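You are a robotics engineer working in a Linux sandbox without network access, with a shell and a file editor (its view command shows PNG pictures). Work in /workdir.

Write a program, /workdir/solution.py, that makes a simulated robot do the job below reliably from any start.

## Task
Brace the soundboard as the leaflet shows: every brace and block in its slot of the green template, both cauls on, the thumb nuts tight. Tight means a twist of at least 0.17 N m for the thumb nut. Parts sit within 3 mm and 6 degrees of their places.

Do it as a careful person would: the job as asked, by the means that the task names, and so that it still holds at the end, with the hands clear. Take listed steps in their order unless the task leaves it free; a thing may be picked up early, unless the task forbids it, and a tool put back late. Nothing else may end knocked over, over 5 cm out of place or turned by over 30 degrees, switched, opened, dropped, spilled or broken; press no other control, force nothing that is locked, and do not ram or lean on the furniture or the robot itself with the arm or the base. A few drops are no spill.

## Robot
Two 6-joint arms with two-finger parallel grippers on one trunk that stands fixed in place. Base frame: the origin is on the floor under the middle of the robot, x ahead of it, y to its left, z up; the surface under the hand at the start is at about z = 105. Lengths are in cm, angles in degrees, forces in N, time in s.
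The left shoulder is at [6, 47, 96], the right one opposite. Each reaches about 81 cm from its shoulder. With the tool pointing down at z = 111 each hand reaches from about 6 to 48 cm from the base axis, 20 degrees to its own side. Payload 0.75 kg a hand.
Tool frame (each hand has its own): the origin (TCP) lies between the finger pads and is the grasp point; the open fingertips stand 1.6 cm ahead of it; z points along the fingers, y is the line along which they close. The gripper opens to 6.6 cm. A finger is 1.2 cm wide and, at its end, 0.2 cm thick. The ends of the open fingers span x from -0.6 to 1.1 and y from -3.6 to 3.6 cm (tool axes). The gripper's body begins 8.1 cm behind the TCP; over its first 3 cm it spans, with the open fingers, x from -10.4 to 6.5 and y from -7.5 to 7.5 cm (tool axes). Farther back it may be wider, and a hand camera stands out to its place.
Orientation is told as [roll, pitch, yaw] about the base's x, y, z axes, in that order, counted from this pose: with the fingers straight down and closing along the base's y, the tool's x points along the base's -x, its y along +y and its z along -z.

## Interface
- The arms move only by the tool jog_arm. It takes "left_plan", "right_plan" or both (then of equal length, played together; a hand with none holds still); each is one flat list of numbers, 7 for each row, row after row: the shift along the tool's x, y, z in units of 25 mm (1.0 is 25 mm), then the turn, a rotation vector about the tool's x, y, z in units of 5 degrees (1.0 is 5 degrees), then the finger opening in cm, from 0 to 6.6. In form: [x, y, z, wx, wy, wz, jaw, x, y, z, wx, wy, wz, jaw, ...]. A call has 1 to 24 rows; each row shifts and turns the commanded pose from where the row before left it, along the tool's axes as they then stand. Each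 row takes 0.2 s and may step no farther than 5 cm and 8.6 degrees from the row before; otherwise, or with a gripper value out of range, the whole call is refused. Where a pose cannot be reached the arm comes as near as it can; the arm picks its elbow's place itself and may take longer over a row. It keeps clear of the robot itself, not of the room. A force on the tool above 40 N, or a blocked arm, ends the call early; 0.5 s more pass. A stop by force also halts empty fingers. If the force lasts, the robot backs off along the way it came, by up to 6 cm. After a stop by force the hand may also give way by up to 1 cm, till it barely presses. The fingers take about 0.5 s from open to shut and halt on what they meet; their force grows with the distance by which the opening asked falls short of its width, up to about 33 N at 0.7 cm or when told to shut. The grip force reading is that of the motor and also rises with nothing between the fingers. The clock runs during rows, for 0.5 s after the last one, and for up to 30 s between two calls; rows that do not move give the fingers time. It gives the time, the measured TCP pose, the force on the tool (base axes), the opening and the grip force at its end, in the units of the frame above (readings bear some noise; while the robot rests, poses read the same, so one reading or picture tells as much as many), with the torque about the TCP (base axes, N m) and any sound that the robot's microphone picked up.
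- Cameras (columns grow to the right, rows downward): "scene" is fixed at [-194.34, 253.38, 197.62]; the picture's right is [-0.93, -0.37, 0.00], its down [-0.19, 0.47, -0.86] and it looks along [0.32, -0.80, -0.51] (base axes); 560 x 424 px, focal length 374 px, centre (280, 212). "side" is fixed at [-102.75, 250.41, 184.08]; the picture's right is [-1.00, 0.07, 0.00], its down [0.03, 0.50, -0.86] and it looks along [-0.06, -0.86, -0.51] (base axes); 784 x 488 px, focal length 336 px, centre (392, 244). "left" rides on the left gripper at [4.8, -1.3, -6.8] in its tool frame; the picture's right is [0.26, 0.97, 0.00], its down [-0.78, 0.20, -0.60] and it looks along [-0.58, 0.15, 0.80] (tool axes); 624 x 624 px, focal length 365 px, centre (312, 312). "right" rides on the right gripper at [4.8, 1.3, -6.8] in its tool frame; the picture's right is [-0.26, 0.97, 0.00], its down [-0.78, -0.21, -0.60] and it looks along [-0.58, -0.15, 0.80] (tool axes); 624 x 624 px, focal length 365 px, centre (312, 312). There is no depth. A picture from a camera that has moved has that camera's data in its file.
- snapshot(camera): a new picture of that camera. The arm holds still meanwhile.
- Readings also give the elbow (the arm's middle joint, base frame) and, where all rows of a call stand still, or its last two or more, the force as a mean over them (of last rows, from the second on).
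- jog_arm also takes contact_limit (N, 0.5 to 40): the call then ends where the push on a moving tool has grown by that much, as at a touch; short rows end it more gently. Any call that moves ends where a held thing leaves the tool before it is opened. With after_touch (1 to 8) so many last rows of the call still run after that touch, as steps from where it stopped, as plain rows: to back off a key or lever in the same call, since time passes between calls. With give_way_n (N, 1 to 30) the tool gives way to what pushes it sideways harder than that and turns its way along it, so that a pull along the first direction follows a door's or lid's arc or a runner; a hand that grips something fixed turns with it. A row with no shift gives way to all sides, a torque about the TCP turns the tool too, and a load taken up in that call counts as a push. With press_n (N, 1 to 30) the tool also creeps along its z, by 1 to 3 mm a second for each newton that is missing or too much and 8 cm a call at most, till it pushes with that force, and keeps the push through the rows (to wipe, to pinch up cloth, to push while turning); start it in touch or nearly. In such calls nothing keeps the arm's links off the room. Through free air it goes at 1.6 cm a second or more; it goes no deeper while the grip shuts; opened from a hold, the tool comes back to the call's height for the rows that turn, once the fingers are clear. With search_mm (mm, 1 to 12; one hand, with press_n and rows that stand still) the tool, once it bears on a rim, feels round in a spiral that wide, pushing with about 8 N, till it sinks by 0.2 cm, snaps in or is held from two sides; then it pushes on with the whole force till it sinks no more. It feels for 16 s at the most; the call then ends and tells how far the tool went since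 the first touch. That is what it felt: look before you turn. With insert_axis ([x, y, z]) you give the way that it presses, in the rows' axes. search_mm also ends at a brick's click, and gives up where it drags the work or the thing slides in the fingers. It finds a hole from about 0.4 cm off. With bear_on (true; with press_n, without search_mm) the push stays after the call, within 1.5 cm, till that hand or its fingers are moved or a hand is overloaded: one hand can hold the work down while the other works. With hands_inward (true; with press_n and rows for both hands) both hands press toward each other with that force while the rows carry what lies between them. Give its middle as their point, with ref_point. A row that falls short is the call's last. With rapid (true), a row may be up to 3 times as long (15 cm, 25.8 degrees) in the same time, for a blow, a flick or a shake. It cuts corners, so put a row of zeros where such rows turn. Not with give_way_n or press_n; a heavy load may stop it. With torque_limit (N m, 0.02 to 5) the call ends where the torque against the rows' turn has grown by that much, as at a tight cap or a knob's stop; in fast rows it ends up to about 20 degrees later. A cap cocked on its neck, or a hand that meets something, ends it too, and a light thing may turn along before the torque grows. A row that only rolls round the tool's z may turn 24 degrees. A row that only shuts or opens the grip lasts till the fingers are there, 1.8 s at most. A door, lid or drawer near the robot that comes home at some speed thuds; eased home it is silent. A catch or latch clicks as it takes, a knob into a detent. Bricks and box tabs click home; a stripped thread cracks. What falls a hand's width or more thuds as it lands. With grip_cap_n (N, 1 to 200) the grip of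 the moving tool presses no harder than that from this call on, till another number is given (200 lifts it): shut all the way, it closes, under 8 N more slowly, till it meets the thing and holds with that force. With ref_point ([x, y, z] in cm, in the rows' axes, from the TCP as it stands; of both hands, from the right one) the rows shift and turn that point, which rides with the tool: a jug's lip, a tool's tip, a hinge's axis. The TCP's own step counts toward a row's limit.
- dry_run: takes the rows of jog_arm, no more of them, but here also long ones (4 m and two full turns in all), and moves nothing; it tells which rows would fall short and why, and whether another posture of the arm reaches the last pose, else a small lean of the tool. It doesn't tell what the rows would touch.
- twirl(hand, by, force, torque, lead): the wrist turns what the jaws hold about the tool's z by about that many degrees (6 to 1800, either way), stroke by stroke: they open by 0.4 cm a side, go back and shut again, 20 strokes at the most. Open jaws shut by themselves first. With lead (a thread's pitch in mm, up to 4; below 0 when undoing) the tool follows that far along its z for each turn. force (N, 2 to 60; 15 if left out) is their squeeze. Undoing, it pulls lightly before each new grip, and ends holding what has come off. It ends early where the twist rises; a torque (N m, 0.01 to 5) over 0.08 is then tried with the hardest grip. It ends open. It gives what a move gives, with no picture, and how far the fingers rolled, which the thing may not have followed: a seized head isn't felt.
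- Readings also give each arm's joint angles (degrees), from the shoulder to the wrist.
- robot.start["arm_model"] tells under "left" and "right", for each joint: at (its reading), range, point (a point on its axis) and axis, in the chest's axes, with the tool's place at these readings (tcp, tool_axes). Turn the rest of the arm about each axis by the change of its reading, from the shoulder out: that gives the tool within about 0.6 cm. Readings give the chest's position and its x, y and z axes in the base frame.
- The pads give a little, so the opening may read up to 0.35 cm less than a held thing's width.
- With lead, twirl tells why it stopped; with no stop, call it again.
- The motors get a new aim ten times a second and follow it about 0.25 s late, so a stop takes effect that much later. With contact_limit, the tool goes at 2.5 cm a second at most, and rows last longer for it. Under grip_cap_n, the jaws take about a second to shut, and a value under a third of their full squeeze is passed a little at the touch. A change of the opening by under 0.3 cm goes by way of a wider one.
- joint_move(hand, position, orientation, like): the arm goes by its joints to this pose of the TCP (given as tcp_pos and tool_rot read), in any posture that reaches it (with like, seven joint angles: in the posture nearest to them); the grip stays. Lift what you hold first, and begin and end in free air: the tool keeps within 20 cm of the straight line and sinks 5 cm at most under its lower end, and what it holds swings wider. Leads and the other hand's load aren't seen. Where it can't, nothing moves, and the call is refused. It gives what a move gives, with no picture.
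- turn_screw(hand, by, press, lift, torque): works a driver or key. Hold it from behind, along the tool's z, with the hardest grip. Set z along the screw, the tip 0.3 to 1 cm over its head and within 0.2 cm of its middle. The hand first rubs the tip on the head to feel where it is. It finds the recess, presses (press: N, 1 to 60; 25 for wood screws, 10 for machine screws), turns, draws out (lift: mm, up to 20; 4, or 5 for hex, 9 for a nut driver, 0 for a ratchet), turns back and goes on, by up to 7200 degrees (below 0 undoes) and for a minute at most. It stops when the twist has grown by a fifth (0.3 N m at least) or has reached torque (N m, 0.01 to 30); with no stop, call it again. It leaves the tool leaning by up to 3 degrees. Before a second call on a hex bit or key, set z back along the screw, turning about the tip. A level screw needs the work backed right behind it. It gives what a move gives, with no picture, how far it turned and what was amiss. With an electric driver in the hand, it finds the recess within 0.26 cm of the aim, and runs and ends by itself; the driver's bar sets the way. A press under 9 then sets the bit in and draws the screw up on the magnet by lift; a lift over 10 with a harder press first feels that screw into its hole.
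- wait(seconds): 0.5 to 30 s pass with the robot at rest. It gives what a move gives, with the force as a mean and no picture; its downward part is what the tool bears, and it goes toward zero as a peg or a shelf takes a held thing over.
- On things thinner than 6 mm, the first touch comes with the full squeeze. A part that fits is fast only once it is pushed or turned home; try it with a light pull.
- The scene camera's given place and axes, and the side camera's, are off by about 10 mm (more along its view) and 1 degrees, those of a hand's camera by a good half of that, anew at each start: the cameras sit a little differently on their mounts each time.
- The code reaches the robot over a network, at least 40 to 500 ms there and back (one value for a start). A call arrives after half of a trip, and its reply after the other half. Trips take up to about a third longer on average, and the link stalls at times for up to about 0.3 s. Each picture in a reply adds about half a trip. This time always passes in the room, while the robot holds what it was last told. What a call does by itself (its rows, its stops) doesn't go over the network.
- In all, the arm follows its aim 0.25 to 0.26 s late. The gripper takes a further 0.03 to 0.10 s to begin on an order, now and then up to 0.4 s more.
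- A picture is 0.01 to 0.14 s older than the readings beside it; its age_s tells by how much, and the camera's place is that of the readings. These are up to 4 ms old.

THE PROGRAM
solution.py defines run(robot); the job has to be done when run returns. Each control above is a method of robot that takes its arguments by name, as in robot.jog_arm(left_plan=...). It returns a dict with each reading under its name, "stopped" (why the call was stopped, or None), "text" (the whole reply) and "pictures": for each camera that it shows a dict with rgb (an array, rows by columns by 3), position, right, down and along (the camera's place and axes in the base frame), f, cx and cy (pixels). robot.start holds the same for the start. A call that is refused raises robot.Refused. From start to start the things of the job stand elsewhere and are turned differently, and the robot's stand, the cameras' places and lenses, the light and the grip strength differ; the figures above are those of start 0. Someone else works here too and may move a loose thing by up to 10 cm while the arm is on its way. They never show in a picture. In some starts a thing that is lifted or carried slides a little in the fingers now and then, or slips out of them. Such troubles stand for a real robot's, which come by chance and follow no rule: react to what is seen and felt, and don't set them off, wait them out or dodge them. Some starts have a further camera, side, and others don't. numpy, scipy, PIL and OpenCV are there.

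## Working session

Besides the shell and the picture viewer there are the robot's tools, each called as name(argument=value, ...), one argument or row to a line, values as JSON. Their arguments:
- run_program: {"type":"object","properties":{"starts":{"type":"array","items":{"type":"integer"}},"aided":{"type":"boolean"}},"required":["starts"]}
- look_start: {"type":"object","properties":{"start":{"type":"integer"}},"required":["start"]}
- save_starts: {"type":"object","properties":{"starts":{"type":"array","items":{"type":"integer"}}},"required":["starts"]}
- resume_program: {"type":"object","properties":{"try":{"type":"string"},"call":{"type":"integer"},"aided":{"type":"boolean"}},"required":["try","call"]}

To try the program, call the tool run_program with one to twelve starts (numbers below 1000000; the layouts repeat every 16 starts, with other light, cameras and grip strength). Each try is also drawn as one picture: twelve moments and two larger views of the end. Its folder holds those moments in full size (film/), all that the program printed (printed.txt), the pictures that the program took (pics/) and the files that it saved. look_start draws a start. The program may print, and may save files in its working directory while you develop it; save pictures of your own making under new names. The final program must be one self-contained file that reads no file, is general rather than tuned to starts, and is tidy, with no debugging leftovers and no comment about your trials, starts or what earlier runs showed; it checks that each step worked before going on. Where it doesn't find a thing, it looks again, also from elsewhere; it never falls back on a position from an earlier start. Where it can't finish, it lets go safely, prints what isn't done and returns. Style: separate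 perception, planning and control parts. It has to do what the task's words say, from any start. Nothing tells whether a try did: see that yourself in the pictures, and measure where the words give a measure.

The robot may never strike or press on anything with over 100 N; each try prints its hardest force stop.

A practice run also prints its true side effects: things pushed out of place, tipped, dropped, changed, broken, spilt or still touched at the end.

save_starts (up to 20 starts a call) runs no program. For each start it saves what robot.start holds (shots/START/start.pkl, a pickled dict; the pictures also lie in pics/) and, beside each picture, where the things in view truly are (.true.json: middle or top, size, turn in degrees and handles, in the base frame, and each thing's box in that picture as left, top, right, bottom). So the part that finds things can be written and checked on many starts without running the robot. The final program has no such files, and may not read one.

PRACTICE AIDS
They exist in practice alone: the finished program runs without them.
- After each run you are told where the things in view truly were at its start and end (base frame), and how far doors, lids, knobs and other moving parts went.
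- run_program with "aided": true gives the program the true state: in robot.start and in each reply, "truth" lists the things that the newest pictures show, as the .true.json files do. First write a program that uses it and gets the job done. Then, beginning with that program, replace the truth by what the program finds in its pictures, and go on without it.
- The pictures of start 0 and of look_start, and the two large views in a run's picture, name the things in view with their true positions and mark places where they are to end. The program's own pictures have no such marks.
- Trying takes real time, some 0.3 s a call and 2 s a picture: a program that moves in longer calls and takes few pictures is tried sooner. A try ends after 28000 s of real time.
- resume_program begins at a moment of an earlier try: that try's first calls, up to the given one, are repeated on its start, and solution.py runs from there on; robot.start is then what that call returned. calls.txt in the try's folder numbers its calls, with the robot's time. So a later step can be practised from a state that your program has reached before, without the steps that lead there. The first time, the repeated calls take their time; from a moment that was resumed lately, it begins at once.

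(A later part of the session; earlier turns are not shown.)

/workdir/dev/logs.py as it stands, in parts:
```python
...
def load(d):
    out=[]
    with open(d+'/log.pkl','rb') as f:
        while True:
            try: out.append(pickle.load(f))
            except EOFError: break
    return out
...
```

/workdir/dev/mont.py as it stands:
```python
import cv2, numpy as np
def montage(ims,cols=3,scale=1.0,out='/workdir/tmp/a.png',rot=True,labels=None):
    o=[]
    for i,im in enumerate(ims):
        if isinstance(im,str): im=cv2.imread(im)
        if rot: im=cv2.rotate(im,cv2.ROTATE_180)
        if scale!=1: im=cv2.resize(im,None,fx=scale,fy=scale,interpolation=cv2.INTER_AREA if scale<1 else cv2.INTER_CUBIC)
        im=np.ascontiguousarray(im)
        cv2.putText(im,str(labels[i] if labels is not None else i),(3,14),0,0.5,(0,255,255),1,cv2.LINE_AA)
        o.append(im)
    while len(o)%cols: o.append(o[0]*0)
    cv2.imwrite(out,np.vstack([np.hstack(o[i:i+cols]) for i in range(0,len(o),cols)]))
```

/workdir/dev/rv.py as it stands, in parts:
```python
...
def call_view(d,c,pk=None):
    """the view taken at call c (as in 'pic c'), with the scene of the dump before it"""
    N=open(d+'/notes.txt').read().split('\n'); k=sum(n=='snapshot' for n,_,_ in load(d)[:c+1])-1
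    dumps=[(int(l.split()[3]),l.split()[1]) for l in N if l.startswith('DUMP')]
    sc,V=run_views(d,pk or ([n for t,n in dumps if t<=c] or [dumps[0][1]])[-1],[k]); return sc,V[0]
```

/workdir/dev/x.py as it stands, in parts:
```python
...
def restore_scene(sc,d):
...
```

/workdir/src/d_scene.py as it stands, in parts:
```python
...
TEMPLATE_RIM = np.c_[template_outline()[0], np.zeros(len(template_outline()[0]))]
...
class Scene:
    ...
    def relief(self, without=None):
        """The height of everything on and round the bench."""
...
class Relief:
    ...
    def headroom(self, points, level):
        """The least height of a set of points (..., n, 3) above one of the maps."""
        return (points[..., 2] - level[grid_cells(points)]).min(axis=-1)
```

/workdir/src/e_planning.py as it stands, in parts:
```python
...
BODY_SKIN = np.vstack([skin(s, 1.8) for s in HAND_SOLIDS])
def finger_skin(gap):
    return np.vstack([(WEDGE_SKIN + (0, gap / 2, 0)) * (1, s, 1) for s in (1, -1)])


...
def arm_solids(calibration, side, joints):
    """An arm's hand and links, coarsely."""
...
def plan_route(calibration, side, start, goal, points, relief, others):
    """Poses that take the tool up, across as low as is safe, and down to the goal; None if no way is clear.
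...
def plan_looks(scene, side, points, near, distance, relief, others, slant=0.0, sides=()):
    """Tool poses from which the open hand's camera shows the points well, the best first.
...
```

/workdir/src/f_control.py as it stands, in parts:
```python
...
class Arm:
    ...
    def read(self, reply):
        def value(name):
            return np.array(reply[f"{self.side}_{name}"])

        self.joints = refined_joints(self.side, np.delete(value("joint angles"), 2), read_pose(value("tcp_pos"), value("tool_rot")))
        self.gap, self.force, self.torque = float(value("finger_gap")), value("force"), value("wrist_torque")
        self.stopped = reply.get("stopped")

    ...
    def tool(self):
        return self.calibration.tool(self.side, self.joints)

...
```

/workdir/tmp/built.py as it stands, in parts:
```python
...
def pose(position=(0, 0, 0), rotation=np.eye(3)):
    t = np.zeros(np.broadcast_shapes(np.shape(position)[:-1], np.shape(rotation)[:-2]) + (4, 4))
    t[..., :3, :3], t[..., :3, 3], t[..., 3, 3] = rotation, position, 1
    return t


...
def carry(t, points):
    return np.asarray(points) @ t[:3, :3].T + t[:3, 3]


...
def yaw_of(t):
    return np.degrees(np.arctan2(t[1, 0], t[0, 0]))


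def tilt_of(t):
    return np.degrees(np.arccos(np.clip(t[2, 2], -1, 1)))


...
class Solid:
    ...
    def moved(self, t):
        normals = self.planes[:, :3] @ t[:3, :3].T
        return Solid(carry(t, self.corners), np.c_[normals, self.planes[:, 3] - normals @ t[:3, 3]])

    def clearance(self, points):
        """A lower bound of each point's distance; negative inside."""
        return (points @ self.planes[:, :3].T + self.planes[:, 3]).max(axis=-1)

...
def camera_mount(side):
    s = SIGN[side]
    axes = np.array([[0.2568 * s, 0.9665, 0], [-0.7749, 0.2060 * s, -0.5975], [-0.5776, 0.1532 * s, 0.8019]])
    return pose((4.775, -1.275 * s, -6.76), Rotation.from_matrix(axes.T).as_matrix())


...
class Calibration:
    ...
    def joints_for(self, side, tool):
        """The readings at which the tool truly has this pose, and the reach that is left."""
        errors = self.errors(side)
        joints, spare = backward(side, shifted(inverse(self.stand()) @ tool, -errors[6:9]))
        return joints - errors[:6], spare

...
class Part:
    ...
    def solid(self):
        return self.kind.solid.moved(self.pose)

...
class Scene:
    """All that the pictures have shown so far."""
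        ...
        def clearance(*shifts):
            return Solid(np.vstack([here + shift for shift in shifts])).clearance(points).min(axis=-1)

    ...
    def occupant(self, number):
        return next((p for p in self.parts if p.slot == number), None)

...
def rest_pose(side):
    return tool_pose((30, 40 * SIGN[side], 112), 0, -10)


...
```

```bash
cd /workdir; sed -n 1,80p src/g_rig.py; sed -n 108,241p src/g_rig.py
```

```text
# ======================================================================================
# Skills: looking, travelling, picking up and setting down
# ======================================================================================

@dataclass
class Load:
    """A part in a hand, and its pose in the tool's frame."""
    part: Part
    grasp: Grasp
    hold: np.ndarray
    refuge: np.ndarray      # a pose at which this hand can set it down again
    felt: bool = False      # whether a touch has shown how far it stands out of the fingers


def rest_pose(side):
    return tool_pose((30, 40 * SIGN[side], 112), 0, -10)


class Rig:
    """Both arms and what they know of the scene."""

    def __init__(self, robot):
        self.scene = Scene()
        self.calibration = self.scene.calibration
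        self.arms = {side: Arm(robot, side, self.calibration) for side in SIDES}
        self.loads = dict.fromkeys(SIDES)
        self.steadying = None       # the hand that is holding a seated part still

    def other_arm(self, side):
        return arm_solids(self.calibration, other(side), self.arms[other(side)].joints)

    def travel(self, side, goal, jaw=None, make_room=True):
        """Takes the tool, and what it holds, to a pose by a clear route."""
        arm, load, gap = self.arms[side], self.loads[side], self.arms[side].gap
        points = np.vstack([finger_skin(gap)[::3], finger_skin(gap if jaw is None else jaw)[::3], BODY_SKIN]
                           + ([carry(load.hold, PART_SKIN[load.part.kind])] if load else []))
        relief = self.scene.relief(load and load.part)
        route = plan_route(self.calibration, side, arm.tool, goal, points, relief, self.other_arm(side))
        if route is None and make_room:
            self.rest(other(side))
            route = plan_route(self.calibration, side, arm.tool, goal, points, relief, self.other_arm(side))
        route = route or plan_detour(self.calibration, side, arm.tool, goal, points, relief, self.other_arm(side))
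        if route is None:
            raise Setback("no clear way")
        if not arm.follow(route + [goal], jaw):
            raise Setback(arm.stopped)
        if load and (abs(arm.gap - gap) > 0.3 or np.linalg.norm(difference(arm.tool, goal)[:3]) > 2.5):
            raise Setback(f"the {load.part.kind.name} has caught on something")
        arm.anchor()
        if load:
            load.part.pose = arm.tool @ load.hold

    def at_rest(self, side):
        return np.linalg.norm(self.arms[side].tool[:3, 3] - rest_pose(side)[:3, 3]) < 4

    def rest(self, side):
        if not self.at_rest(side) and side != self.steadying:
            self.travel(side, rest_pose(side), make_room=False)

    def look(self, side):
        """Takes a picture and learns from it where the board is."""
        view, load = self.arms[side].snapshot(), self.loads[side]
        self.scene.locate(view)
        if load:
            load.part.pose = view.tool @ load.hold
        self.scene.learn_board(view, self.other_arm(side))
        return view

    def glide(self, side, goal):
        """A move high above everything, for when the scene isn't known yet."""
        arm = self.arms[side]
        goal = within_reach(self.calibration, side, goal)
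        start, end = (self.calibration.joints_for(side, t)[0] for t in (arm.tool, goal))
        count = len(straight(arm.tool, goal)) + 1
        way = self.calibration.tool(side, np.linspace(start, end, count + 1)[1:])
        heights = np.linspace(arm.tool[2, 3], goal[2, 3], count + 1)[1:]
        arm.follow(list(within_reach(self.calibration, side, shifted(way, UP * (heights - way[:, 2, 3])[:, None]))) + [goal], 6.6)

            self.glide(side, shifted(self.arms[side].tool, (-8, 8 * s, 112 - self.arms[side].tool[2, 3])))
        return views

    def use(self, side):
        """Gets the other arm out of the way."""
        self.rest(other(side))
        return self.arms[side]

    def survey(self, turn=0.0):
        """Looks over both halves of the bench."""
        for side in SIDES[::-1]:
            s = SIGN[side]
            self.use(side)
            for x, y, z, lean in ((-17, 27, 112, -10), (-17, 39, 112, -10), (-17, 50, 112, -10), (-2, 44, 110, 0)):
                goal = self.scene.home @ tool_pose((x, s * y, z), turn, lean)
                self.travel(side, within_reach(self.calibration, side, goal), 6.6)
                view = self.look(side)
                self.scene.learn_tint(view)
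                self.scene.learn_parts(view)

    def nearer_side(self, point):
        return "left" if point[1] > 0 else "right"

    def look_at(self, side, points, near, distance, slant=15.0, sides=()):
        """Brings the open hand to where it sees the points, and takes a picture."""
        arm = self.use(side)
        near = arm.tool if near is None else near
        for goal in plan_looks(self.scene, side, points, near, distance, self.scene.relief(), self.other_arm(side), slant, sides)[:4]:
            try:
                self.travel(side, goal, 6.6)
            except Setback:
                if arm.stopped:
                    raise
                continue
            return self.look(side)
        raise Setback("no place to look from")

    def look_around(self, point, radius, distance, slant=15.0):
        """Notes the loose parts round a point of the bench."""
        ring = point + cylinder(radius, 0, 1, facets=8).corners[::2]
        self.scene.learn_parts(self.look_at(self.nearer_side(point), ring, None, distance, slant))

    def complete_survey(self):
        """Looks more closely at what may have been mistaken or is still unexplained, as long as parts are missing."""
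        visited, checked = [], []
        for _ in range(16):
            doubtful = next((p for p in self.scene.surplus() if p not in checked), None)
            if doubtful:
                checked.append(doubtful)
                self.look_around(doubtful.pose[:3, 3], doubtful.kind.size[0] / 2 + 2, max(20, 1.3 * doubtful.kind.size[0]))
                continue
            patches = [p for p in self.scene.unexplained() if all(np.linalg.norm(p.mean(axis=0) - v) > 4 for v in visited)]
            if not patches or not self.scene.missing():
                break
            middle = patches[0].mean(axis=0)
            visited.append(middle)
            axes = np.linalg.svd(patches[0] - middle, full_matrices=False)[2][:2]
            extents = np.clip(np.abs((patches[0] - middle) @ axes.T).max(axis=0) * 1.4 + 3, 5, 18)
            say('closer', [k.name for k in self.scene.missing()], f6(middle), f6(extents))
            ring = middle + (rot(2, np.arange(0, 360, 30))[:, :2, 0] * extents) @ axes
            self.scene.learn_parts(self.look_at(self.nearer_side(middle), ring, None, 18 + 1.3 * extents[0]))

    def search_board(self, kind, point):
        """Looks for a part that has come to lie on the board, near a point. Gives its pose, if it is found."""
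        scene, views = self.scene, []
        inward = np.clip(carry(inverse(scene.board), point), (-10, -16, TEMPLATE_Z), (10, 16, TEMPLATE_Z))
        ring, sides = carry(scene.board, inward + cylinder(12, 0, 1, facets=8).corners[::2]), ()
        for distance, slant in ((34, 10), (26, 35), (22, 35), (22, 25)):
            views.append(self.look_at(self.nearer_side(ring.mean(axis=0)), ring, None, max(distance, kind.size[0]), slant, sides))
            sight = unit((views[-1].camera[:3, 3] - ring.mean(axis=0)) * (1, 1, 0))
            sides = [np.cross(UP, sight), np.cross(sight, UP)]
            fit = scene.find_stray(kind, views, point) if len(views) > 1 else None
            say('  strayfit', fit and (f6(fit.pose[:3, 3]), '%.0f %.0f %.2f' % (yaw_of(fit.pose), tilt_of(fit.pose), fit.agreement)))
            if fit and fit.agreement > (0.85 if len(views) == 2 else 0.7):
                return fit.pose
            if fit and fit.agreement > 0.5:
                ring = carry(fit.pose, kind.solid.corners)
            elif len(views) > 2:
                break
        return None

    def search(self, point):
        """Looks for missing parts: round a point first, then wherever the bench is unexplained, then all over."""
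        def on_bench():
            for radius, distance, slant in ((13, 32, 10), (16, 42, 30)):
                if scene.missing():
                    self.look_around(point, radius, distance, slant)

        def on_board(near):
            for kind in scene.missing():
                found = self.search_board(kind, near)
                scene.parts += [Part(kind, found)] if found is not None else []

        scene, scene.glimpses = self.scene, []
        distance = beyond_board(carry(inverse(scene.board), point))
        if distance > -3:
            on_bench()
        if distance < 10:
            on_board(point)
        self.complete_survey()
        if scene.missing():
            scene.bare[:] = 0
            self.survey(15.0)
            self.complete_survey()
        for y in (-11, 11):
            on_board(carry(scene.board, (0, y, TEMPLATE_Z)))

    def inspect(self, side, part, near, sides=()):
        """Measures a loose part from close by."""
        length = part.kind.size[0]
        points = carry(part.pose, part.kind.solid.corners * (1 + 1.5 / length, 1, 1))
        view = self.look_at(side, points, near, max(20, 1.15 * length), 35 if sides else 15, sides)
        if part.on_bench and part in self.scene.learn_parts(view):
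            return
        if part in self.scene.parts and self.scene.track(view, part):
            if part.kind.notch:
                part.notch_votes += notch_vote(view, part.kind, part.pose, self.scene.solids(part))
            return
        if part.on_bench:
            raise Lost(part)
        self.scene.parts.remove(part)
        found = self.search_board(part.kind, part.centre)
        self.scene.parts.append(part)
        if found is not None:
            part.pose = found @ HALF_TURN if found[:3, 0] @ part.pose[:3, 0] < 0 else found

    def sight_board_anew(self, side):
        """Measures where the board is, after it may have been moved."""
        for distance, slant in ((30, 15), (24, 35), (40, 25), (45, 10)):
            before = self.scene.counts[side, "board"]
            view = self.look_at(side, carry(self.scene.board, TEMPLATE_RIM[::20] * 0.8 + TEMPLATE_Z * UP), None, distance, slant)
            if self.scene.counts[side, "board"] > before or self.scene.refind_board(view, self.other_arm(side)):
                return
        raise Setback("the board isn't to be seen")
```

```bash
cd /workdir; grep -n -A32 "^class Relief" src/*.py | cut -d- -f3- | cut -c1-170; grep -n -B1 -A6 "PART_SKIN =" src/*.py | cut -c1-200; grep -n -E "slide|berth|SETBACK|DUMP|carry|STOP|SHORT|hold|sway|work" runs/040_start129/notes.txt | sed -n '/DUMP p6/,$p' | cut -c1-150 | head -70
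```

```text
src/d_scene.py:283:class Relief:
    """A height map, widened by three margins and also by how far loose things may have been moved."""

    def __init__(self, heights, strays):
        self.close, self.snug, self.wide = (grown(heights, margin) for margin in (0.2, 0.6, 1.2))
        self.roomy = np.maximum(self.wide, strays)

    def headroom(self, points, level):
        """The least height of a set of points (..., n, 3) above one of the maps."""
        return (points[..., 2] - level[grid_cells(points)]).min(axis=-1)
src/a_geometry.py-284-         NECK_BLOCK, TAIL_BLOCK, CAUL, NUT]
src/a_geometry.py:285:PART_SKIN = {kind: skin(kind.solid, 1.0) for kind in KINDS}
src/a_geometry.py-286-
src/a_geometry.py-287-# The slots in the board's frame: kind, x, y and direction.
src/a_geometry.py-288-SLOTS = [(LOWER_CROSS, -2.298, 0.298, -45), (UPPER_CROSS, 1.591, -0.409, -135),
src/a_geometry.py-289-         (LONG_TONE_BAR, -1.39, 8.795, -21), (SHORT_TONE_BAR, 2.205, 12.29, -21), (SHOULDER_BAR, 0, -14.2, 0),
src/a_geometry.py-290-         (FINGER_BRACE, 6.364, -2, -45), (FINGER_BRACE, -6.364, -2, 45),
src/a_geometry.py-291-         (SHORT_BRACE, 9.19, 2.243, -45), (SHORT_BRACE, -9.19, 2.243, 45),
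297:DUMP p6 call 311 clock 624.9
298: berth 7 [60.34 10.14  0.  ]
299: slide 0.01 3.00 0.00 left -13.80 -2.00 82.00 (u0 l15) yaw -0.7 t 631.0
313: slide 0.35 1.38 0.00 right -13.80 -14.20 82.00 (u0 l15) yaw -4.5 t 666.1
322: berth 7 [60.59 12.33  0.  ]
323: slide 0.01 3.00 0.00 left -13.80 -2.00 82.00 (u0 l10) yaw -5.1 t 692.9
335: slide 0.31 1.35 0.00 right -13.80 -14.20 82.00 (u0 l20) yaw -9.1 t 723.5
343: berth 7 [60.77 14.42  0.  ]
344: slide 0.01 3.00 0.00 left -13.80 -2.00 82.00 (u0 l5) yaw -10.1 t 750.8
357: slide 0.40 1.37 0.00 right -13.80 -14.20 82.00 (u0 l30) yaw -13.9 t 781.3
365:SETBACK Setback("the short brace can't be brought to its place") 802.3 
366:DUMP s1 call 409 clock 802.3
369:SETBACK Setback("the short brace can't be brought to its place") 806.2 
370:DUMP s2 call 411 clock 806.2
373:SETBACK Setback("the short brace can't be brought to its place") 809.2 
374:DUMP s3 call 413 clock 809.2
377:SETBACK Setback("the short brace can't be brought to its place") 812.4 
378:DUMP s4 call 415 clock 812.4
381:SETBACK Setback("the short brace can't be brought to its place") 815.5 
382:DUMP s5 call 417 clock 815.5
385:SETBACK Setback("the short brace can't be brought to its place") 818.4 
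386:DUMP s6 call 419 clock 818.4
389: berth 7 [60.87 19.49  0.  ]
392: carry caul 65.92 -19.63 80.70 r(u8 l55) t 828.2
400:  hold None None
401:SETBACK Setback('the caul has shifted in the fingers') 845.4 
402:DUMP s7 call 432 clock 845.4
405:  hold None [0.33 -0.02 0.15 -0.23 0.42 -0.24 | 0.59]
406:   work7 -0.03 -0.06 0.06 -0.64 -0.12 -0.22 [ 0.  -1.1  9.4] None
413: carry caul 64.36 -25.06 80.70 r(u-8 l55) t 866.6
421:  hold None None
422:SETBACK Setback('the caul has shifted in the fingers') 884.4 
423:DUMP s8 call 452 clock 884.4
426:  hold None None
427:   work7 0.14 -0.14 0.07 -0.10 -0.64 -0.17 [-1.6 -3.  17.2] None
430:SETBACK Setback('no place to look from') 898.4 
431:DUMP s9 call 459 clock 898.4
432:SETBACK Setback('no place to look from') 902.9 
433:DUMP s10 call 462 clock 902.9
434:SETBACK Setback('no place to look from') 907.1 
435:DUMP s11 call 465 clock 907.1
436:SETBACK Setback('no place to look from') 911.8 
437:DUMP s12 call 468 clock 911.8
438:SETBACK Setback('no place to look from') 911.8 
439:DUMP s13 call 468 clock 911.8
440:SETBACK Setback('no place to look from') 911.8 
441:DUMP s14 call 468 clock 911.8
442:SETBACK Setback('no place to look from') 911.8 
443:DUMP s15 call 468 clock 911.8
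445:DUMP fail call 468 clock 911.8
```

```bash
cd /workdir; grep -n -E "slide|berth|SETBACK|STOP|SHORT|drawn" runs/040_start129/notes.txt | head -16 | cut -c1-150; sed -n '299,321p;389,445p' runs/040_start129/notes.txt | grep -v -E "DUMP|  pic" | cut -c1-140; grep -n -E "slide|berth [0-9]+ \[" runs/039_start97/notes.txt | cut -c1-110
```

```text
45: slide -5.61 0.04 0.00 left -13.80 -2.00 82.00 (u0 l25) yaw -0.3 t 100.1
61:DUMP drawn call 77 clock 133.8
62: berth 0 None
87: berth 1 None
141: berth 2 None
166: berth 3 None
192: berth 4 None
231: berth 5 None
256: berth 6 None
298: berth 7 [60.34 10.14  0.  ]
299: slide 0.01 3.00 0.00 left -13.80 -2.00 82.00 (u0 l15) yaw -0.7 t 631.0
313: slide 0.35 1.38 0.00 right -13.80 -14.20 82.00 (u0 l15) yaw -4.5 t 666.1
322: berth 7 [60.59 12.33  0.  ]
323: slide 0.01 3.00 0.00 left -13.80 -2.00 82.00 (u0 l10) yaw -5.1 t 692.9
335: slide 0.31 1.35 0.00 right -13.80 -14.20 82.00 (u0 l20) yaw -9.1 t 723.5
343: berth 7 [60.77 14.42  0.  ]
 slide 0.01 3.00 0.00 left -13.80 -2.00 82.00 (u0 l15) yaw -0.7 t 631.0
  board 0.03 0.01 -0.00 0.04 -0.09 -0.09 
   drag 0.01 3.00 0.00 0.00 0.0 1.44 [ 6.4 -6.6 -0.5] []
   drag 0.27 2.65 -0.42 0.78 0.0 1.45 [ 13.9 -17.   -2.1] []
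   drag 0.51 2.25 -0.65 1.70 0.0 1.45 [ 12.8 -18.3  -0.8] []
   drag 0.59 1.96 -0.89 2.75 0.0 1.45 [ 11.3 -19.2   0. ] []
   drag 0.65 1.57 -1.02 3.78 0.0 1.45 [  7.7 -20.9  -0.3] []
   drag 0.57 1.05 -1.11 4.66 0.0 1.45 [  4.2 -20.9   1. ] []
   drag 0.49 0.81 -1.14 5.36 0.0 1.45 [ -2.1 -16.9  -0.6] []
   drag 0.44 0.76 -1.16 5.80 2.5 1.45 [-17.7  -2.6   1.5] []
   drag 0.42 0.56 -1.06 5.80 5.0 1.45 [-12.3  -8.3   0.8] []
  board -1.28 -0.17 -0.08 -0.51 3.40 -1.53 rough
 slide 0.35 1.38 0.00 right -13.80 -14.20 82.00 (u0 l15) yaw -4.5 t 666.1
  board -0.02 0.00 0.03 0.00 0.15 -0.00 
   drag 0.35 1.38 0.00 0.00 0.0 1.48 [-1.2 -0.7  5.4] []
   drag 0.04 1.02 0.52 0.52 0.0 1.48 [-16.4 -21.5   2.2] []
   drag -0.11 0.71 0.70 0.93 0.0 1.48 [-17.3 -21.9  -0.3] []
   drag -0.18 0.54 0.72 1.29 0.0 1.48 [ -9.8 -11.4   4. ] []
  board -0.09 0.04 0.09 0.05 0.56 -0.08 rough
 berth 7 [60.87 19.49  0.  ]
  board -0.04 0.02 -0.03 -0.04 -0.04 -0.05 
 carry caul 65.92 -19.63 80.70 r(u8 l55) t 828.2
  board None None
  track ('-0.65 0.05 0.05', '0.14 0.01 0.03', '0.76')
  gap 2.09 after 0.05 -0.02 -0.02
  board None None
  hold None None
SETBACK Setback('the caul has shifted in the fingers') 845.4 
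  board None None
  hold None [0.33 -0.02 0.15 -0.23 0.42 -0.24 | 0.59]
   work7 -0.03 -0.06 0.06 -0.64 -0.12 -0.22 [ 0.  -1.1  9.4] None
   relaxed -0.01 0.01 0.01
   opened -0.13 -0.00 -0.14
  board -0.02 -0.04 0.02 0.02 0.03 -0.01 rough
  board None None
 carry caul 64.36 -25.06 80.70 r(u-8 l55) t 866.6
  board None None
  track ('0.33 -0.00 0.04', '0.14 0.01 0.03', '0.74')
  gap 2.11 after -0.02 0.01 -0.00
  board None None
  hold None None
SETBACK Setback('the caul has shifted in the fingers') 884.4 
  board None None
  hold None None
   work7 0.14 -0.14 0.07 -0.10 -0.64 -0.17 [-1.6 -3.  17.2] None
   relaxed -0.01 -0.00 0.01
   opened -0.25 0.18 -0.23
SETBACK Setback('no place to look from') 898.4 
SETBACK Setback('no place to look from') 902.9 
SETBACK Setback('no place to look from') 907.1 
SETBACK Setback('no place to look from') 911.8 
SETBACK Setback('no place to look from') 911.8 
SETBACK Setback('no place to look from') 911.8 
SETBACK Setback('no place to look from') 911.8 
FATAL too many setbacks
45: slide -5.60 0.02 0.00 left -13.80 -2.00 82.00 (u0 l25) yaw -0.2 t 93.7
424: berth 9 [59.85 42.6   0.  ]
449: slide 1.77 4.50 0.00 right 0.00 -14.20 83.92 (u-6 l40) yaw -0.6 t 969.3
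467: slide 0.55 10.73 0.00 left 0.00 -14.20 83.92 (u-8 l55) yaw -2.3 t 1004.1
481: slide 0.63 10.22 0.00 left 0.00 -14.20 83.92 (u-6 l45) yaw -4.3 t 1030.6
524: slide 2.63 10.17 0.00 left -0.00 -14.20 83.92 (u-1 l50) yaw -6.5 t 1104.2
540: slide 0.70 8.84 0.00 left -0.00 -14.20 83.92 (u0 l45) yaw -8.3 t 1134.9
558: slide -0.10 10.53 0.00 left -0.00 -14.20 83.92 (u2 l35) yaw -10.7 t 1167.3
578: slide -1.11 10.75 0.00 left -0.00 -14.20 83.92 (u3 l25) yaw -14.3 t 1201.5
598: slide -2.21 0.22 0.00 left -0.00 -14.20 83.92 (u-2 l10) yaw -17.1 t 1234.6
1366: slide 2.22 -8.67 0.00 left 0.00 -14.20 83.92 (u4 l15) yaw -20.0 t 2947.7
1384: slide 2.49 -9.29 0.00 left -0.00 -14.20 83.92 (u4 l20) yaw -13.5 t 2977.6
1403: slide 2.16 -7.87 0.00 left -0.00 -14.20 83.92 (u4 l25) yaw -9.4 t 3008.0
1420: slide 1.71 -10.39 0.00 left -0.00 -2.00 83.92 (u-4 l20) yaw -6.0 t 3037.1
1439: slide 1.35 -8.38 0.00 left -0.00 -2.00 83.92 (u-2 l30) yaw -2.4 t 3068.4
1457: slide 0.63 -6.88 0.00 left -0.00 -2.00 83.92 (u0 l35) yaw -0.9 t 3100.3
1473: slide -0.78 -5.71 0.00 left -0.00 -2.00 83.92 (u0 l40) yaw -0.1 t 3129.4
1489: slide -1.04 -8.00 0.00 left -0.00 -2.00 83.92 (u0 l50) yaw 0.4 t 3159.5
1506: slide -1.83 -6.00 0.00 left -0.00 -2.00 83.92 (u0 l50) yaw 1.2 t 3188.6
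1520: slide -1.16 -6.00 0.00 left -0.00 -2.00 83.92 (u0 l50) yaw 1.5 t 3215.1
1537: slide -1.51 -3.00 0.00 left -0.00 -2.00 83.92 (u0 l50) yaw 2.3 t 3245.7
```

```bash
cd /workdir/dev; python - <<'E'
from mont import *
import glob,os
d='/workdir/runs/040_start129/pics/'
F=sorted(glob.glob(d+'*.png'),key=lambda f:int(os.path.basename(f).split('_')[0]))[-9:]
montage(F,cols=3,scale=0.66,labels=[os.path.basename(f) for f in F])
E
```

```text
(no output)
```

View /workdir/tmp/a.png

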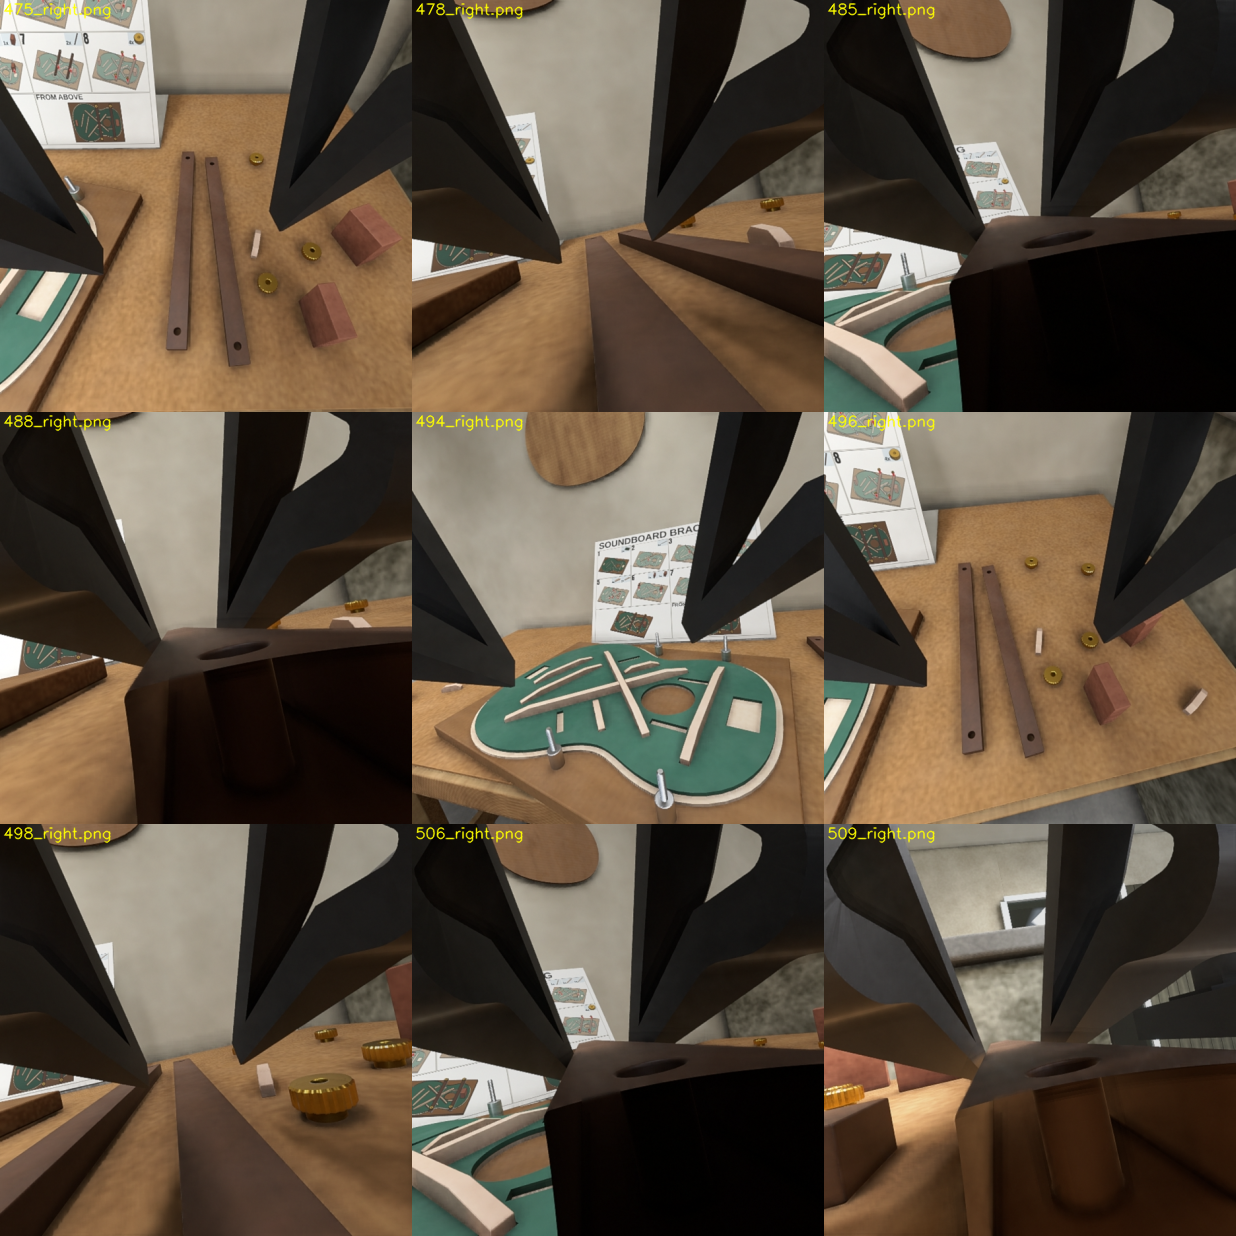

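```bash
cd /workdir; for d in runs/03[6-9]_* runs/040_*; do x=$(grep -h -E "^ berth [0-9]+ \[" $d/notes.txt 2>/dev/null | sed -E 's/ berth ([0-9]+) \[ *([-0-9]+)[.0-9]* +([-0-9]+).*/\1:\3/' | tr '\n' ' '); s=${d##*start}; echo -n "L$((s%16)) $x| "; done; echo; sed -n 377,386p src/e_planning.py; sed -n 437,475p src/e_planning.py; sed -n 24,32p src/e_planning.py; sed -n 106,111p src/e_planning.py; cd dev; cat > t_n.py <<'E'
from rv import *
d='/workdir/runs/040_start129'
for pk in ('s9','s13'):
    D=pickle.load(open(d+'/'+pk+'.pkl','rb')); sc=Scene(); restore_scene(sc,D); c=sc.calibration
    for s in SIDES: print(pk,s,D['arms'][s]['joints'].round(),c.tool(s,D['arms'][s]['joints'])[:3,3].round(1),c.joints_for(s,c.tool(s,D['arms'][s]['joints'])))
print(JOINT_LOW,JOINT_HIGH)
E
python t_n.py
```

```text
L1 | L5 | L8 | L11 | L1 | L3 | L6 18:1 | L8 | L14 | L15 | L1 5:9 9:41 9:-12 9:-12 | L8 14:10 | L12 | L13 | L9 | L10 | L14 | L15 | L0 | L1 9:42 | L2 | L9 | L10 | L11 | L12 | L13 | L14 | L15 | L0 | L1 7:10 7:12 7:14 7:19 | L2 | 
def within_reach(calibration, side, tools):
    """The poses, each drawn in towards the shoulder and kept within the joints' ranges."""
    tools = np.array(tools)
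    for _ in range(4):
        lack = np.maximum(LEAST_SPARE + 0.3 - calibration.joints_for(side, tools)[1], 0)
        inward = unit((shoulder(side) - tools[..., :3, 3] + HAND * tools[..., :3, 2]) * (1, 1, 0))
        tools = shifted(tools, inward * lack[..., None])
    return calibration.tool(side, np.clip(calibration.joints_for(side, tools)[0], JOINT_LOW + MARGIN_LOW + 0.1, JOINT_HIGH - MARGIN_HIGH - 0.1))


def plan_looks(scene, side, points, near, distance, relief, others, slant=0.0, sides=()):
    """Tool poses from which the open hand's camera shows the points well, the best first.

    Wanted are a pose close to the given one, about that distance, a view about that far from the vertical,
    and, where directions are given, a view from well to one of those sides.
    """
    calibration = scene.calibration
    mount = calibration.mount(side)
    eye, middle = mount[:3, 3], points.mean(axis=0)
    heading = yaw_of(near @ pose(rotation=TOOL_DOWN))
    options = np.array(list(itertools.product(range(-90, 91, 15), range(-20, 41, 10), (8, 20, 32), (1, 1.3, 1.7, 2.2, 3))))
    yaw, lean, ahead, farther = options.T
    aim = unit(np.c_[-np.sin(np.radians(ahead)), -eye[1] / 12 + 0 * ahead, np.cos(np.radians(ahead))])
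    tools = tool_pose(middle, heading + yaw, lean)
    tools = tools @ pose(-eye - aim * (distance * farther)[:, None])
    cameras = tools @ mount
    local = carry_all(inverse(cameras), points)
    seen = (np.abs(local[..., :2]) < 0.8 * local[..., 2:]).all(axis=-1)
    in_tool = carry_all(inverse(tools), points)
    for finger in finger_solids(6.6) + finger_solids(6.6, FINGER_ROOT):
        seen &= ~finger.hides(eye, in_tool, 0.4)
    travel = difference(near, tools)
    steepness = np.degrees(np.arccos(unit(cameras[:, :3, 3] - middle)[:, 2]))
    costs = (12 * (1 - seen.mean(axis=1)) + 2 * np.log(farther) + ((steepness - slant) / 40) ** 2
             + np.linalg.norm(travel[:, :3], axis=1) / 40 + np.linalg.norm(travel[:, 3:], axis=1) / 60)
    if len(sides):
        costs += 10 * np.maximum(0.55 - (unit(cameras[:, :3, 3] - middle) @ np.transpose(sides)).max(axis=1), 0)
    costs[spare_reach(calibration, side, tools) < LEAST_SPARE + 0.3] = np.inf
    hand = np.vstack([BODY_SKIN, finger_skin(6.6)[::5]])
    blockers = [s for s in scene.solids() + others + [BOARD_SOLID.moved(scene.board)] if s.clearance(points).min() > 0.05]
    ranked = []
    for n in np.argsort(costs)[:120]:
        swept = carry(tools[n], hand)
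        if np.isinf(costs[n]) or len(ranked) == 12:
            break
        if relief.headroom(swept, relief.wide) > 1.5 and all(s.clearance(swept).min() > 3 for s in others):
            hidden = np.any([s.hides(cameras[n, :3, 3], points) for s in blockers], axis=0).mean() if blockers else 0
            ranked.append((costs[n] + 10 * hidden, n))
    return [tools[n] for _, n in sorted(ranked)]
def in_range(joints):
    return ((joints > JOINT_LOW + MARGIN_LOW) & (joints < JOINT_HIGH - MARGIN_HIGH)).all(axis=-1)


def spare_reach(calibration, side, tools):
    """How much farther the wrist could reach at these poses; below zero where they are out of range."""
    joints, spare = calibration.joints_for(side, tools)
    return np.where(in_range(joints), spare, -1.0)

def posture_costs(calibration, side, tools):
    """How awkward it is to work at these poses; infinite where they are out of reach."""
    joints, spare = calibration.joints_for(side, tools)
    costs = 2.0 / np.maximum(spare, 0.1) + (joints[..., 5] / 150) ** 4 + (joints[..., 3] / 70) ** 2
    return np.where((spare > WORKING_SPARE) & in_range(joints), costs, np.inf)

s9 left [ 14. -14.  94.   3. 111.  15.] [ 29.9  39.8 112.2] (array([ 14.07, -13.81,  93.59,   3.33, 111.17,  15.31]), np.float64(14.888494790254562))
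s9 right [ 45.  66.  41. -38. 115. 135.] [ 46.7 -21.6  83.4] (array([ 45.48,  65.55,  41.01, -37.97, 115.37, 135.4 ]), np.float64(2.073911867998305))
s13 left [ 14. -14.  94.   3. 111.  15.] [ 29.9  39.8 112.2] (array([ 14.07, -13.81,  93.59,   3.33, 111.17,  15.31]), np.float64(14.888494790254562))
s13 right [ 46.  58.  35. -46. 122. 123.] [ 48.  -21.5  94.4] (array([ 45.59,  57.93,  34.88, -45.72, 122.43, 122.88]), np.float64(1.3177912750298688))
[-175. -104.   13. -175. -105. -175.] [175.  70. 178. 175. 126. 175.]
```

```bash
cd /workdir/dev; cat > t_n.py <<'E'
from rv import *
d='/workdir/runs/040_start129'
for pk in ('s9','s13'):
    D=pickle.load(open(d+'/'+pk+'.pkl','rb')); sc=Scene(); restore_scene(sc,D); c=sc.calibration
    T=c.tool('right',D['arms']['right']['joints']); oth=arm_solids(c,'left',D['arms']['left']['joints']); rel=sc.relief()
    pts=np.vstack([finger_skin(3.4)[::3],finger_skin(6.6)[::3],BODY_SKIN])
    G=plan_looks(sc,'right',carry(sc.board,TEMPLATE_RIM[::20]*.8+TEMPLATE_Z*UP),T,30,rel,oth,15)
    print(pk,len(G),[bool(plan_route(c,'right',T,g,pts,rel,oth)) for g in G[:4]],bool(plan_route(c,'right',T,rest_pose('right'),pts,rel,oth)),'heading',yaw_of(T@pose(rotation=TOOL_DOWN)),rel.headroom(carry(T,pts),rel.roomy))
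    G=plan_looks(sc,'right',carry(sc.board,TEMPLATE_RIM[::20]*.8+TEMPLATE_Z*UP),rest_pose('right'),30,rel,oth,15)
    print(len(G),[bool(plan_route(c,'right',T,g,pts,rel,oth)) for g in G[:4]])
E
python t_n.py; cd ..; grep -n "MARGIN_LOW\|WORKING_SPARE =\|LEAST_SPARE\b.*=\|GOOD_STROKE =\|LONG_WAY =" src/e_planning.py | head -4 | cut -c1-200; sed -n 257,273p src/e_planning.py; grep -n -A22 "def obstacles\|def imagined\|def in_the_way" src/d_scene.py | cut -d- -f2- | cut -c1-160 | head -50
```

```text
s9 0 [] True heading -89.96502834197805 0.23881836486640395
12 [True, True, True, True]
s13 0 [] True heading -88.83926040853135 11.163557176891786
12 [True, True, True, True]
9:LEAST_SPARE, WORKING_SPARE, STROKE_SPARE = 0.8, 1.1, 1.6
10:GOOD_STROKE = 11        # poses, 5 degrees apart
12:LONG_WAY = 4.0          # for the board, sideways
15:MARGIN_LOW, MARGIN_HIGH = np.array([5, 5, 3, 5, 5, 10]), np.array([5, 0.5, 5, 5, 4, 10])
def plan_stroke(calibration, relief, side, seat):
    """The widest clockwise sweep by which a hand can turn a nut on this seat: tool poses, 5 degrees apart."""
    outward = seat - shoulder(side)
    yaws = np.degrees(np.arctan2(outward[1], outward[0])) + np.arange(140, -141, -5)
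    best = np.zeros((0, 4, 4))
    for lean in range(0, 56, 5):
        tools = shifted(nut_pinch(yaws, lean), seat)
        joints, spare = calibration.joints_for(side, shifted(tools, 0.5 * UP))
        good = (spare > STROKE_SPARE) & in_range(joints) & (joints[:, 4] > 22)
        good[good] = [hand_is_clear(relief, tool, (2.5, NUT_OPENING), 0.05) for tool in tools[good]]
        edges = np.flatnonzero(np.diff(np.r_[0, good, 0]))
        for first, last in zip(edges[::2], edges[1::2]):
            if last - first > 1.1 * len(best):
                best = tools[first:last]
    return best


227:    def in_the_way(self, goal, points):
        """Which sets of points (..., n, 3) the board would come too near, or shut in behind it, were it slid to this point."""
        def clearance(*shifts):
            return Solid(np.vstack([here + shift for shift in shifts])).clearance(points).min(axis=-1)

        here, way, back = carry(self.board, BOARD_SOLID.corners), goal - self.board[:3, 3], 14 * self.home[:3, 0]
        shut_in = (clearance(way, way + back) < 0) & (clearance(0, back) > 1)
        return shut_in | (clearance(0, way) < np.minimum(2.2, clearance(0) - 0.4))

236:    def obstacles(self, goal):
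        return [p for p in self.parts if p.on_bench and self.in_the_way(goal, carry(p.pose, PART_SKIN[p.kind]))]

239:    def imagined(self, board):
        """The scene as it would be with the board slid to this pose and its way cleared."""
        scene, step, gone = copy(self), board @ inverse(self.board), self.obstacles(board[:3, 3])
        scene.calibration = copy(self.calibration)
        scene.calibration.board_guess = step @ self.calibration.board_guess
        scene.parts = [p if p.on_bench else replace(p, pose=step @ p.pose) for p in self.parts if p not in gone]
        return scene

    def loose(self, kind):
        return [p for p in self.parts if p.kind is kind and not p.placed]

    def cauls(self):
        return [p for p in self.parts if p.kind is CAUL and p.placed]

    def occupant(self, number):
        return next((p for p in self.parts if p.slot == number), None)

    def missing(self):
        """The kinds of which fewer are known than the job needs."""
        return [kind for kind in KINDS if sum(p.kind is kind for p in self.parts) < kind.count]

    def surplus(self):
        """The loose parts of kinds of which too many are known, those seen least well first."""
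```

```bash
cd /workdir; for s in 121 122 123 125 126 127 128 130; do python - $s <<'E'
import sys,re
N=open('/workdir/runs/040_start%s/notes.txt'%sys.argv[1]).read()
t=[]; 
for blk in N.split(' screw ')[1:]:
    st=re.findall(r'stroke (\d+)',blk); pr=re.findall(r'proof .* ([-.\d]+) ok',blk); t.append('%s:%s/%s'%(blk[:2],st[-1] if st else None,pr[-1] if pr else None))
conf=[float(x) for x in re.findall(r'confirm ([.\d]+|inf)',N)]
print(sys.argv[1],' '.join(t),'| sways',N.count('   sway'),'conf>.16',[c for c in conf if c>.16],'STOP',N.count('STOP'),'SHORT',N.count('SHORT'),'final',re.findall(r'slide .* yaw \S+',N)[-1][6:22])
E
done; ls runs/040_start121 | grep -v pkl; grep -B28 -m1 SETBACK runs/040_start121/notes.txt | grep -v "pic\|board" | cut -c1-110 | tail -22
```

```text
121 15:2273/0.33 17:2213/0.32 16:2201/0.37 18:2183/0.31 15:2294/0.44 17:2224/0.26 | sways 35 conf>.16 [0.42, 0.44, 0.23, inf, 0.28, 0.27, 0.25, 0.17] STOP 4 SHORT 0 final 3.00 0.84 0.00 l
122 15:2267/0.37 17:2240/0.15 16:2219/0.35 18:2175/0.33 15:2288/0.35 17:2250/0.28 | sways 30 conf>.16 [inf, inf, inf, 0.68] STOP 5 SHORT 0 final 2.52 0.03 0.00 l
123 15:2230/0.20 17:2254/0.38 16:2191/0.21 18:2196/0.28 15:2240/0.31 17:2267/0.43 | sways 25 conf>.16 [0.26, 0.25, 0.27, 0.27] STOP 4 SHORT 0 final 3.23 0.85 0.00 r
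125 15:2226/0.38 17:2246/0.34 16:2193/0.31 18:2166/0.19 15:2247/0.45 17:2267/0.40 | sways 27 conf>.16 [0.25, 0.22] STOP 4 SHORT 0 final 3.18 0.69 0.00 l
126 15:2257/0.33 17:2227/0.35 16:2146/0.42 18:2191/0.19 15:2268/0.17 17:2245/0.30 | sways 20 conf>.16 [0.27, 0.24, 0.27] STOP 4 SHORT 0 final 2.17 0.02 0.00 l
127 15:2216/0.36 17:2353/0.30 16:2198/0.21 18:2177/0.34 15:2226/0.25 17:2362/0.43 | sways 21 conf>.16 [0.25, 0.17, 0.23] STOP 4 SHORT 0 final 2.89 -0.00 0.00 
128 15:2232/0.24 17:2479/0.33 16:2206/0.31 18:2205/0.40 15:2242/0.36 17:2505/0.31 | sways 19 conf>.16 [0.29, 0.31] STOP 5 SHORT 0 final 3.19 0.65 0.00 l
130 15:2198/0.29 17:2249/0.37 16:2196/0.19 18:2175/0.44 15:2217/0.29 17:2259/0.20 | sways 21 conf>.16 [0.21, 0.29, 0.23, 0.3, 0.21] STOP 4 SHORT 0 final 2.59 -0.03 0.00 
calls.txt
film
film.png
notes.txt
pics
printed.txt
solution.py
   work7 0.04 -0.10 -0.00 -0.49 -0.10 0.08 [-2.9  3.1  8.9] None
   hover -0.01 0.08 -0.13
   sway (0.25, 0.2, 0.5) 0.6
   work35 0.05 -0.30 0.33 -0.69 0.20 0.43 [0.4 0.8 9.6] None
   hover 0.02 -0.11 0.19
   sway (0.25, 0.2, 0.5) 0.1
   work35 0.63 -0.09 0.30 0.01 -0.50 -0.17 [-4.1  4.9  9.3] None
   hover -0.11 -0.12 0.01
   sway (0.25, 0.2, 0.5) 0.6
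   work35 0.08 -0.03 0.29 -0.19 0.00 0.15 [-2.8  4.   8.9] None
  hold [-0.00 -0.00 -0.00 0.01 0.37 -0.06 | 0.94] [-0.00 0.00 0.00 0.06 0.40 -0.09 | 1.00]
   work7 0.18 -0.10 -0.02 -0.18 -0.23 -0.05 [ 4.2 -4.5 12.8] None
   hover 0.10 -0.07 0.06
   sway (0.5, 0.45, 1.2) 0.6
   work35 0.18 -0.40 0.34 -0.96 0.26 0.19 [-3.3  3.3  8.4] None
   hover 0.11 0.08 -0.20
   sway (0.5, 0.45, 1.2) 0.1
   work35 0.68 -0.02 0.24 -0.06 -0.64 -0.04 [-1.5  1.8  9.7] None
   hover -0.08 -0.18 -0.05
   sway (0.5, 0.45, 1.2) 0.6
   work35 0.21 -0.09 0.30 -0.47 0.16 -0.09 [-1.7  1.2 11.4] None
SETBACK Setback("the finger brace didn't go into its place") 610.2 
```

```bash
cd /workdir; for s in 122 123 125 126 127 130; do python - $s <<'E'
import sys,re
N=open('/workdir/runs/040_start%s/notes.txt'%sys.argv[1]).read()
for blk in N.split(' screw ')[1:]:
    st=re.findall(r'stroke (\d+) (\w+) ([-.\d]+)',blk); pr=re.findall(r'proof (.*)',blk)
    last=float(pr[-1].split()[-2])
    if last<.27: print(sys.argv[1],blk.split('\n')[0][:22],'free Tz',' '.join(s[2] for s in st[-5:-1]),'|',' / '.join(pr[-2:]))
E
done; grep -h proof runs/038_*/notes.txt | head -14 | cut -c1-100
```

```text
122 17 right 280 lean 0 t  free Tz 0.05 0.0 0.03 -0.14 | 0.18 0.25 0.29 0.15 ok
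123 15 left 280 lean 0 t 1 free Tz 0.03 0.02 0.07 -0.23 | 0.30 0.26 0.20 ok
123 16 right 80 lean 40 t  free Tz 0.08 0.13 0.19 -0.19 | 0.33 0.27 0.21 ok
125 18 right 85 lean 35 t  free Tz 0.05 0.08 0.14 -0.36 | 0.31 0.23 0.19 ok
126 18 right 100 lean 30 t free Tz 0.08 0.14 0.05 -0.27 | 0.29 0.25 0.19 ok
126 15 left 280 lean 0 t 1 free Tz  | 0.31 0.23 0.17 ok
127 16 right 90 lean 45 t  free Tz 0.07 0.15 0.06 -0.24 | 0.26 0.29 0.21 ok
127 15 left 280 lean 0 t 1 free Tz  | 0.30 0.32 0.25 ok
130 16 right 90 lean 45 t  free Tz 0.12 0.1 0.16 -0.37 | 0.31 0.30 0.19 ok
130 17 right 280 lean 0 t  free Tz  | 0.32 0.37 0.20 ok
   proof 0.17 0.11 0.15 0.12 0.19 0.26 0.34 0.42 ok
   proof 0.11 0.07 0.21 0.23 0.32 0.37 ok
   proof 0.20 0.14 0.33 0.39 0.44 ok
   proof 0.34 0.26 0.21 ok
   proof 0.41 0.37 0.33 ok
   proof 0.27 0.20 0.15 0.11 0.26 0.38 0.41 ok
   proof 0.21 0.23 0.16 0.08 0.21 0.35 0.40 0.41 ok
   proof 0.02 0.11 0.22 0.30 0.36 0.36 ok
   proof 0.38 0.44 ok
   proof 0.34 0.30 0.16 ok
   proof 0.28 0.34 0.27 ok
   proof 0.22 0.18 0.12 0.13 0.22 0.35 0.36 0.25 ok
   proof 0.07 0.04 0.09 0.24 0.29 0.36 ok
   proof 0.05 0.22 0.27 0.30 0.36 ok
```

```bash
cd /workdir; grep -h "^ carry" runs/03[4-9]_*/notes.txt runs/040*/notes.txt | grep -E "cross|tone|shoulder|caul" | sed -E 's/ carry ([a-z ]+) [0-9].* [0-9]+\.[0-9]+ ([lr]\(u[-0-9]+ l[-0-9]+[^)]*\)).*/\1 \2/' | grep -E "l(45|50|55)" | sort | uniq -c | tr '\n' ';' | tr -s ' '; echo; grep -n "def camera_mount" -A6 src/*.py | cut -d- -f3- | cut -c1-160; grep -n "BODY_SKIN =" -B1 -A3 src/*.py | cut -c1-220; grep -n "def turned_about" -A5 src/*.py | cut -c1-200; cd dev; cat > t_n.py <<'E'
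from rv import *
d='/workdir/runs/040_start124'
sc,v=call_view(d,101); lo=sc.occupant(0); 
D=pickle.load(open(d+'/s1.pkl','rb')); ref=D['loads']['right'][3]; s2=Scene(); restore_scene(s2,D)
print('clear',LOWER_CROSS.solid.moved(s2.occupant(0).pose).clearance(carry(ref,PART_SKIN[UPPER_CROSS])).min())
eye=camera_mount('left')[:3,3]
for k in (CAUL,UPPER_CROSS,LONG_TONE_BAR):
    for lean in (40,45,50,55):
        G=[g for g in GRASPS[k] if not g.slant and abs(180-tilt_of(g.held)-lean)<1]
        c=[k.solid.clearance(carry(g.held,eye[None]))[0] for g in G]; b=[k.solid.clearance(carry(g.held,BODY_SKIN)).min() for g in G]
        print(k.name,lean,'eye %.1f..%.1f body %.1f..%.1f'%(min(c),max(c),min(b),max(b)))
E
python t_n.py | grep -v "^  "
```

```text
 1 caul r(u-8 l55); 1 caul r(u8 l55); 1 upper cross brace l(u-3 l45); 1 upper cross brace r(u6 l45);
src/a_geometry.py:220:def camera_mount(side):
    s = SIGN[side]
    axes = np.array([[0.2568 * s, 0.9665, 0], [-0.7749, 0.2060 * s, -0.5975], [-0.5776, 0.1532 * s, 0.8019]])
    return pose((4.775, -1.275 * s, -6.76), Rotation.from_matrix(axes.T).as_matrix())


FINGER_WEDGE = Solid([(0.805, 0, 1.6), (-0.175, 0, 1.6), (0.805, 0.177, 1.6), (-0.175, 0.177, 1.6),
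src/e_planning.py-16-WEDGE_SKIN = np.vstack([skin(FINGER_WEDGE, 0.45), skin(FINGER_ROOT, 1.5)])
src/e_planning.py:17:BODY_SKIN = np.vstack([skin(s, 1.8) for s in HAND_SOLIDS])
src/e_planning.py-18-
src/e_planning.py-19-
src/e_planning.py-20-def finger_skin(gap):
src/a_geometry.py:99:def turned_about(t, point, angles):
src/a_geometry.py-100-    """The pose turned clockwise about the vertical through a point."""
src/a_geometry.py-101-    return pose(point, rot(2, -np.asarray(angles))) @ shifted(t, -point)
src/a_geometry.py-102-
src/a_geometry.py-103-
src/a_geometry.py-104-def yaw_of(t):
clear 0.7176457628987443
caul 40 eye 2.9..2.9 body 1.6..1.9
caul 45 eye 2.1..2.1 body 0.8..1.9
caul 50 eye 1.3..1.3 body -0.1..1.4
caul 55 eye 0.5..1.4 body -0.4..1.1
upper cross brace 40 eye 2.9..3.9 body 1.7..3.1
upper cross brace 45 eye 2.2..3.2 body 0.9..3.0
upper cross brace 50 eye 1.4..2.5 body -0.0..2.5
upper cross brace 55 eye 0.8..2.7 body -0.1..2.4
long tone bar 40 eye 3.4..4.4 body 2.4..4.4
long tone bar 45 eye 2.7..4.6 body 1.6..4.3
long tone bar 50 eye 2.0..4.8 body 0.8..4.0
long tone bar 55 eye 1.3..4.9 body -0.0..3.8
```

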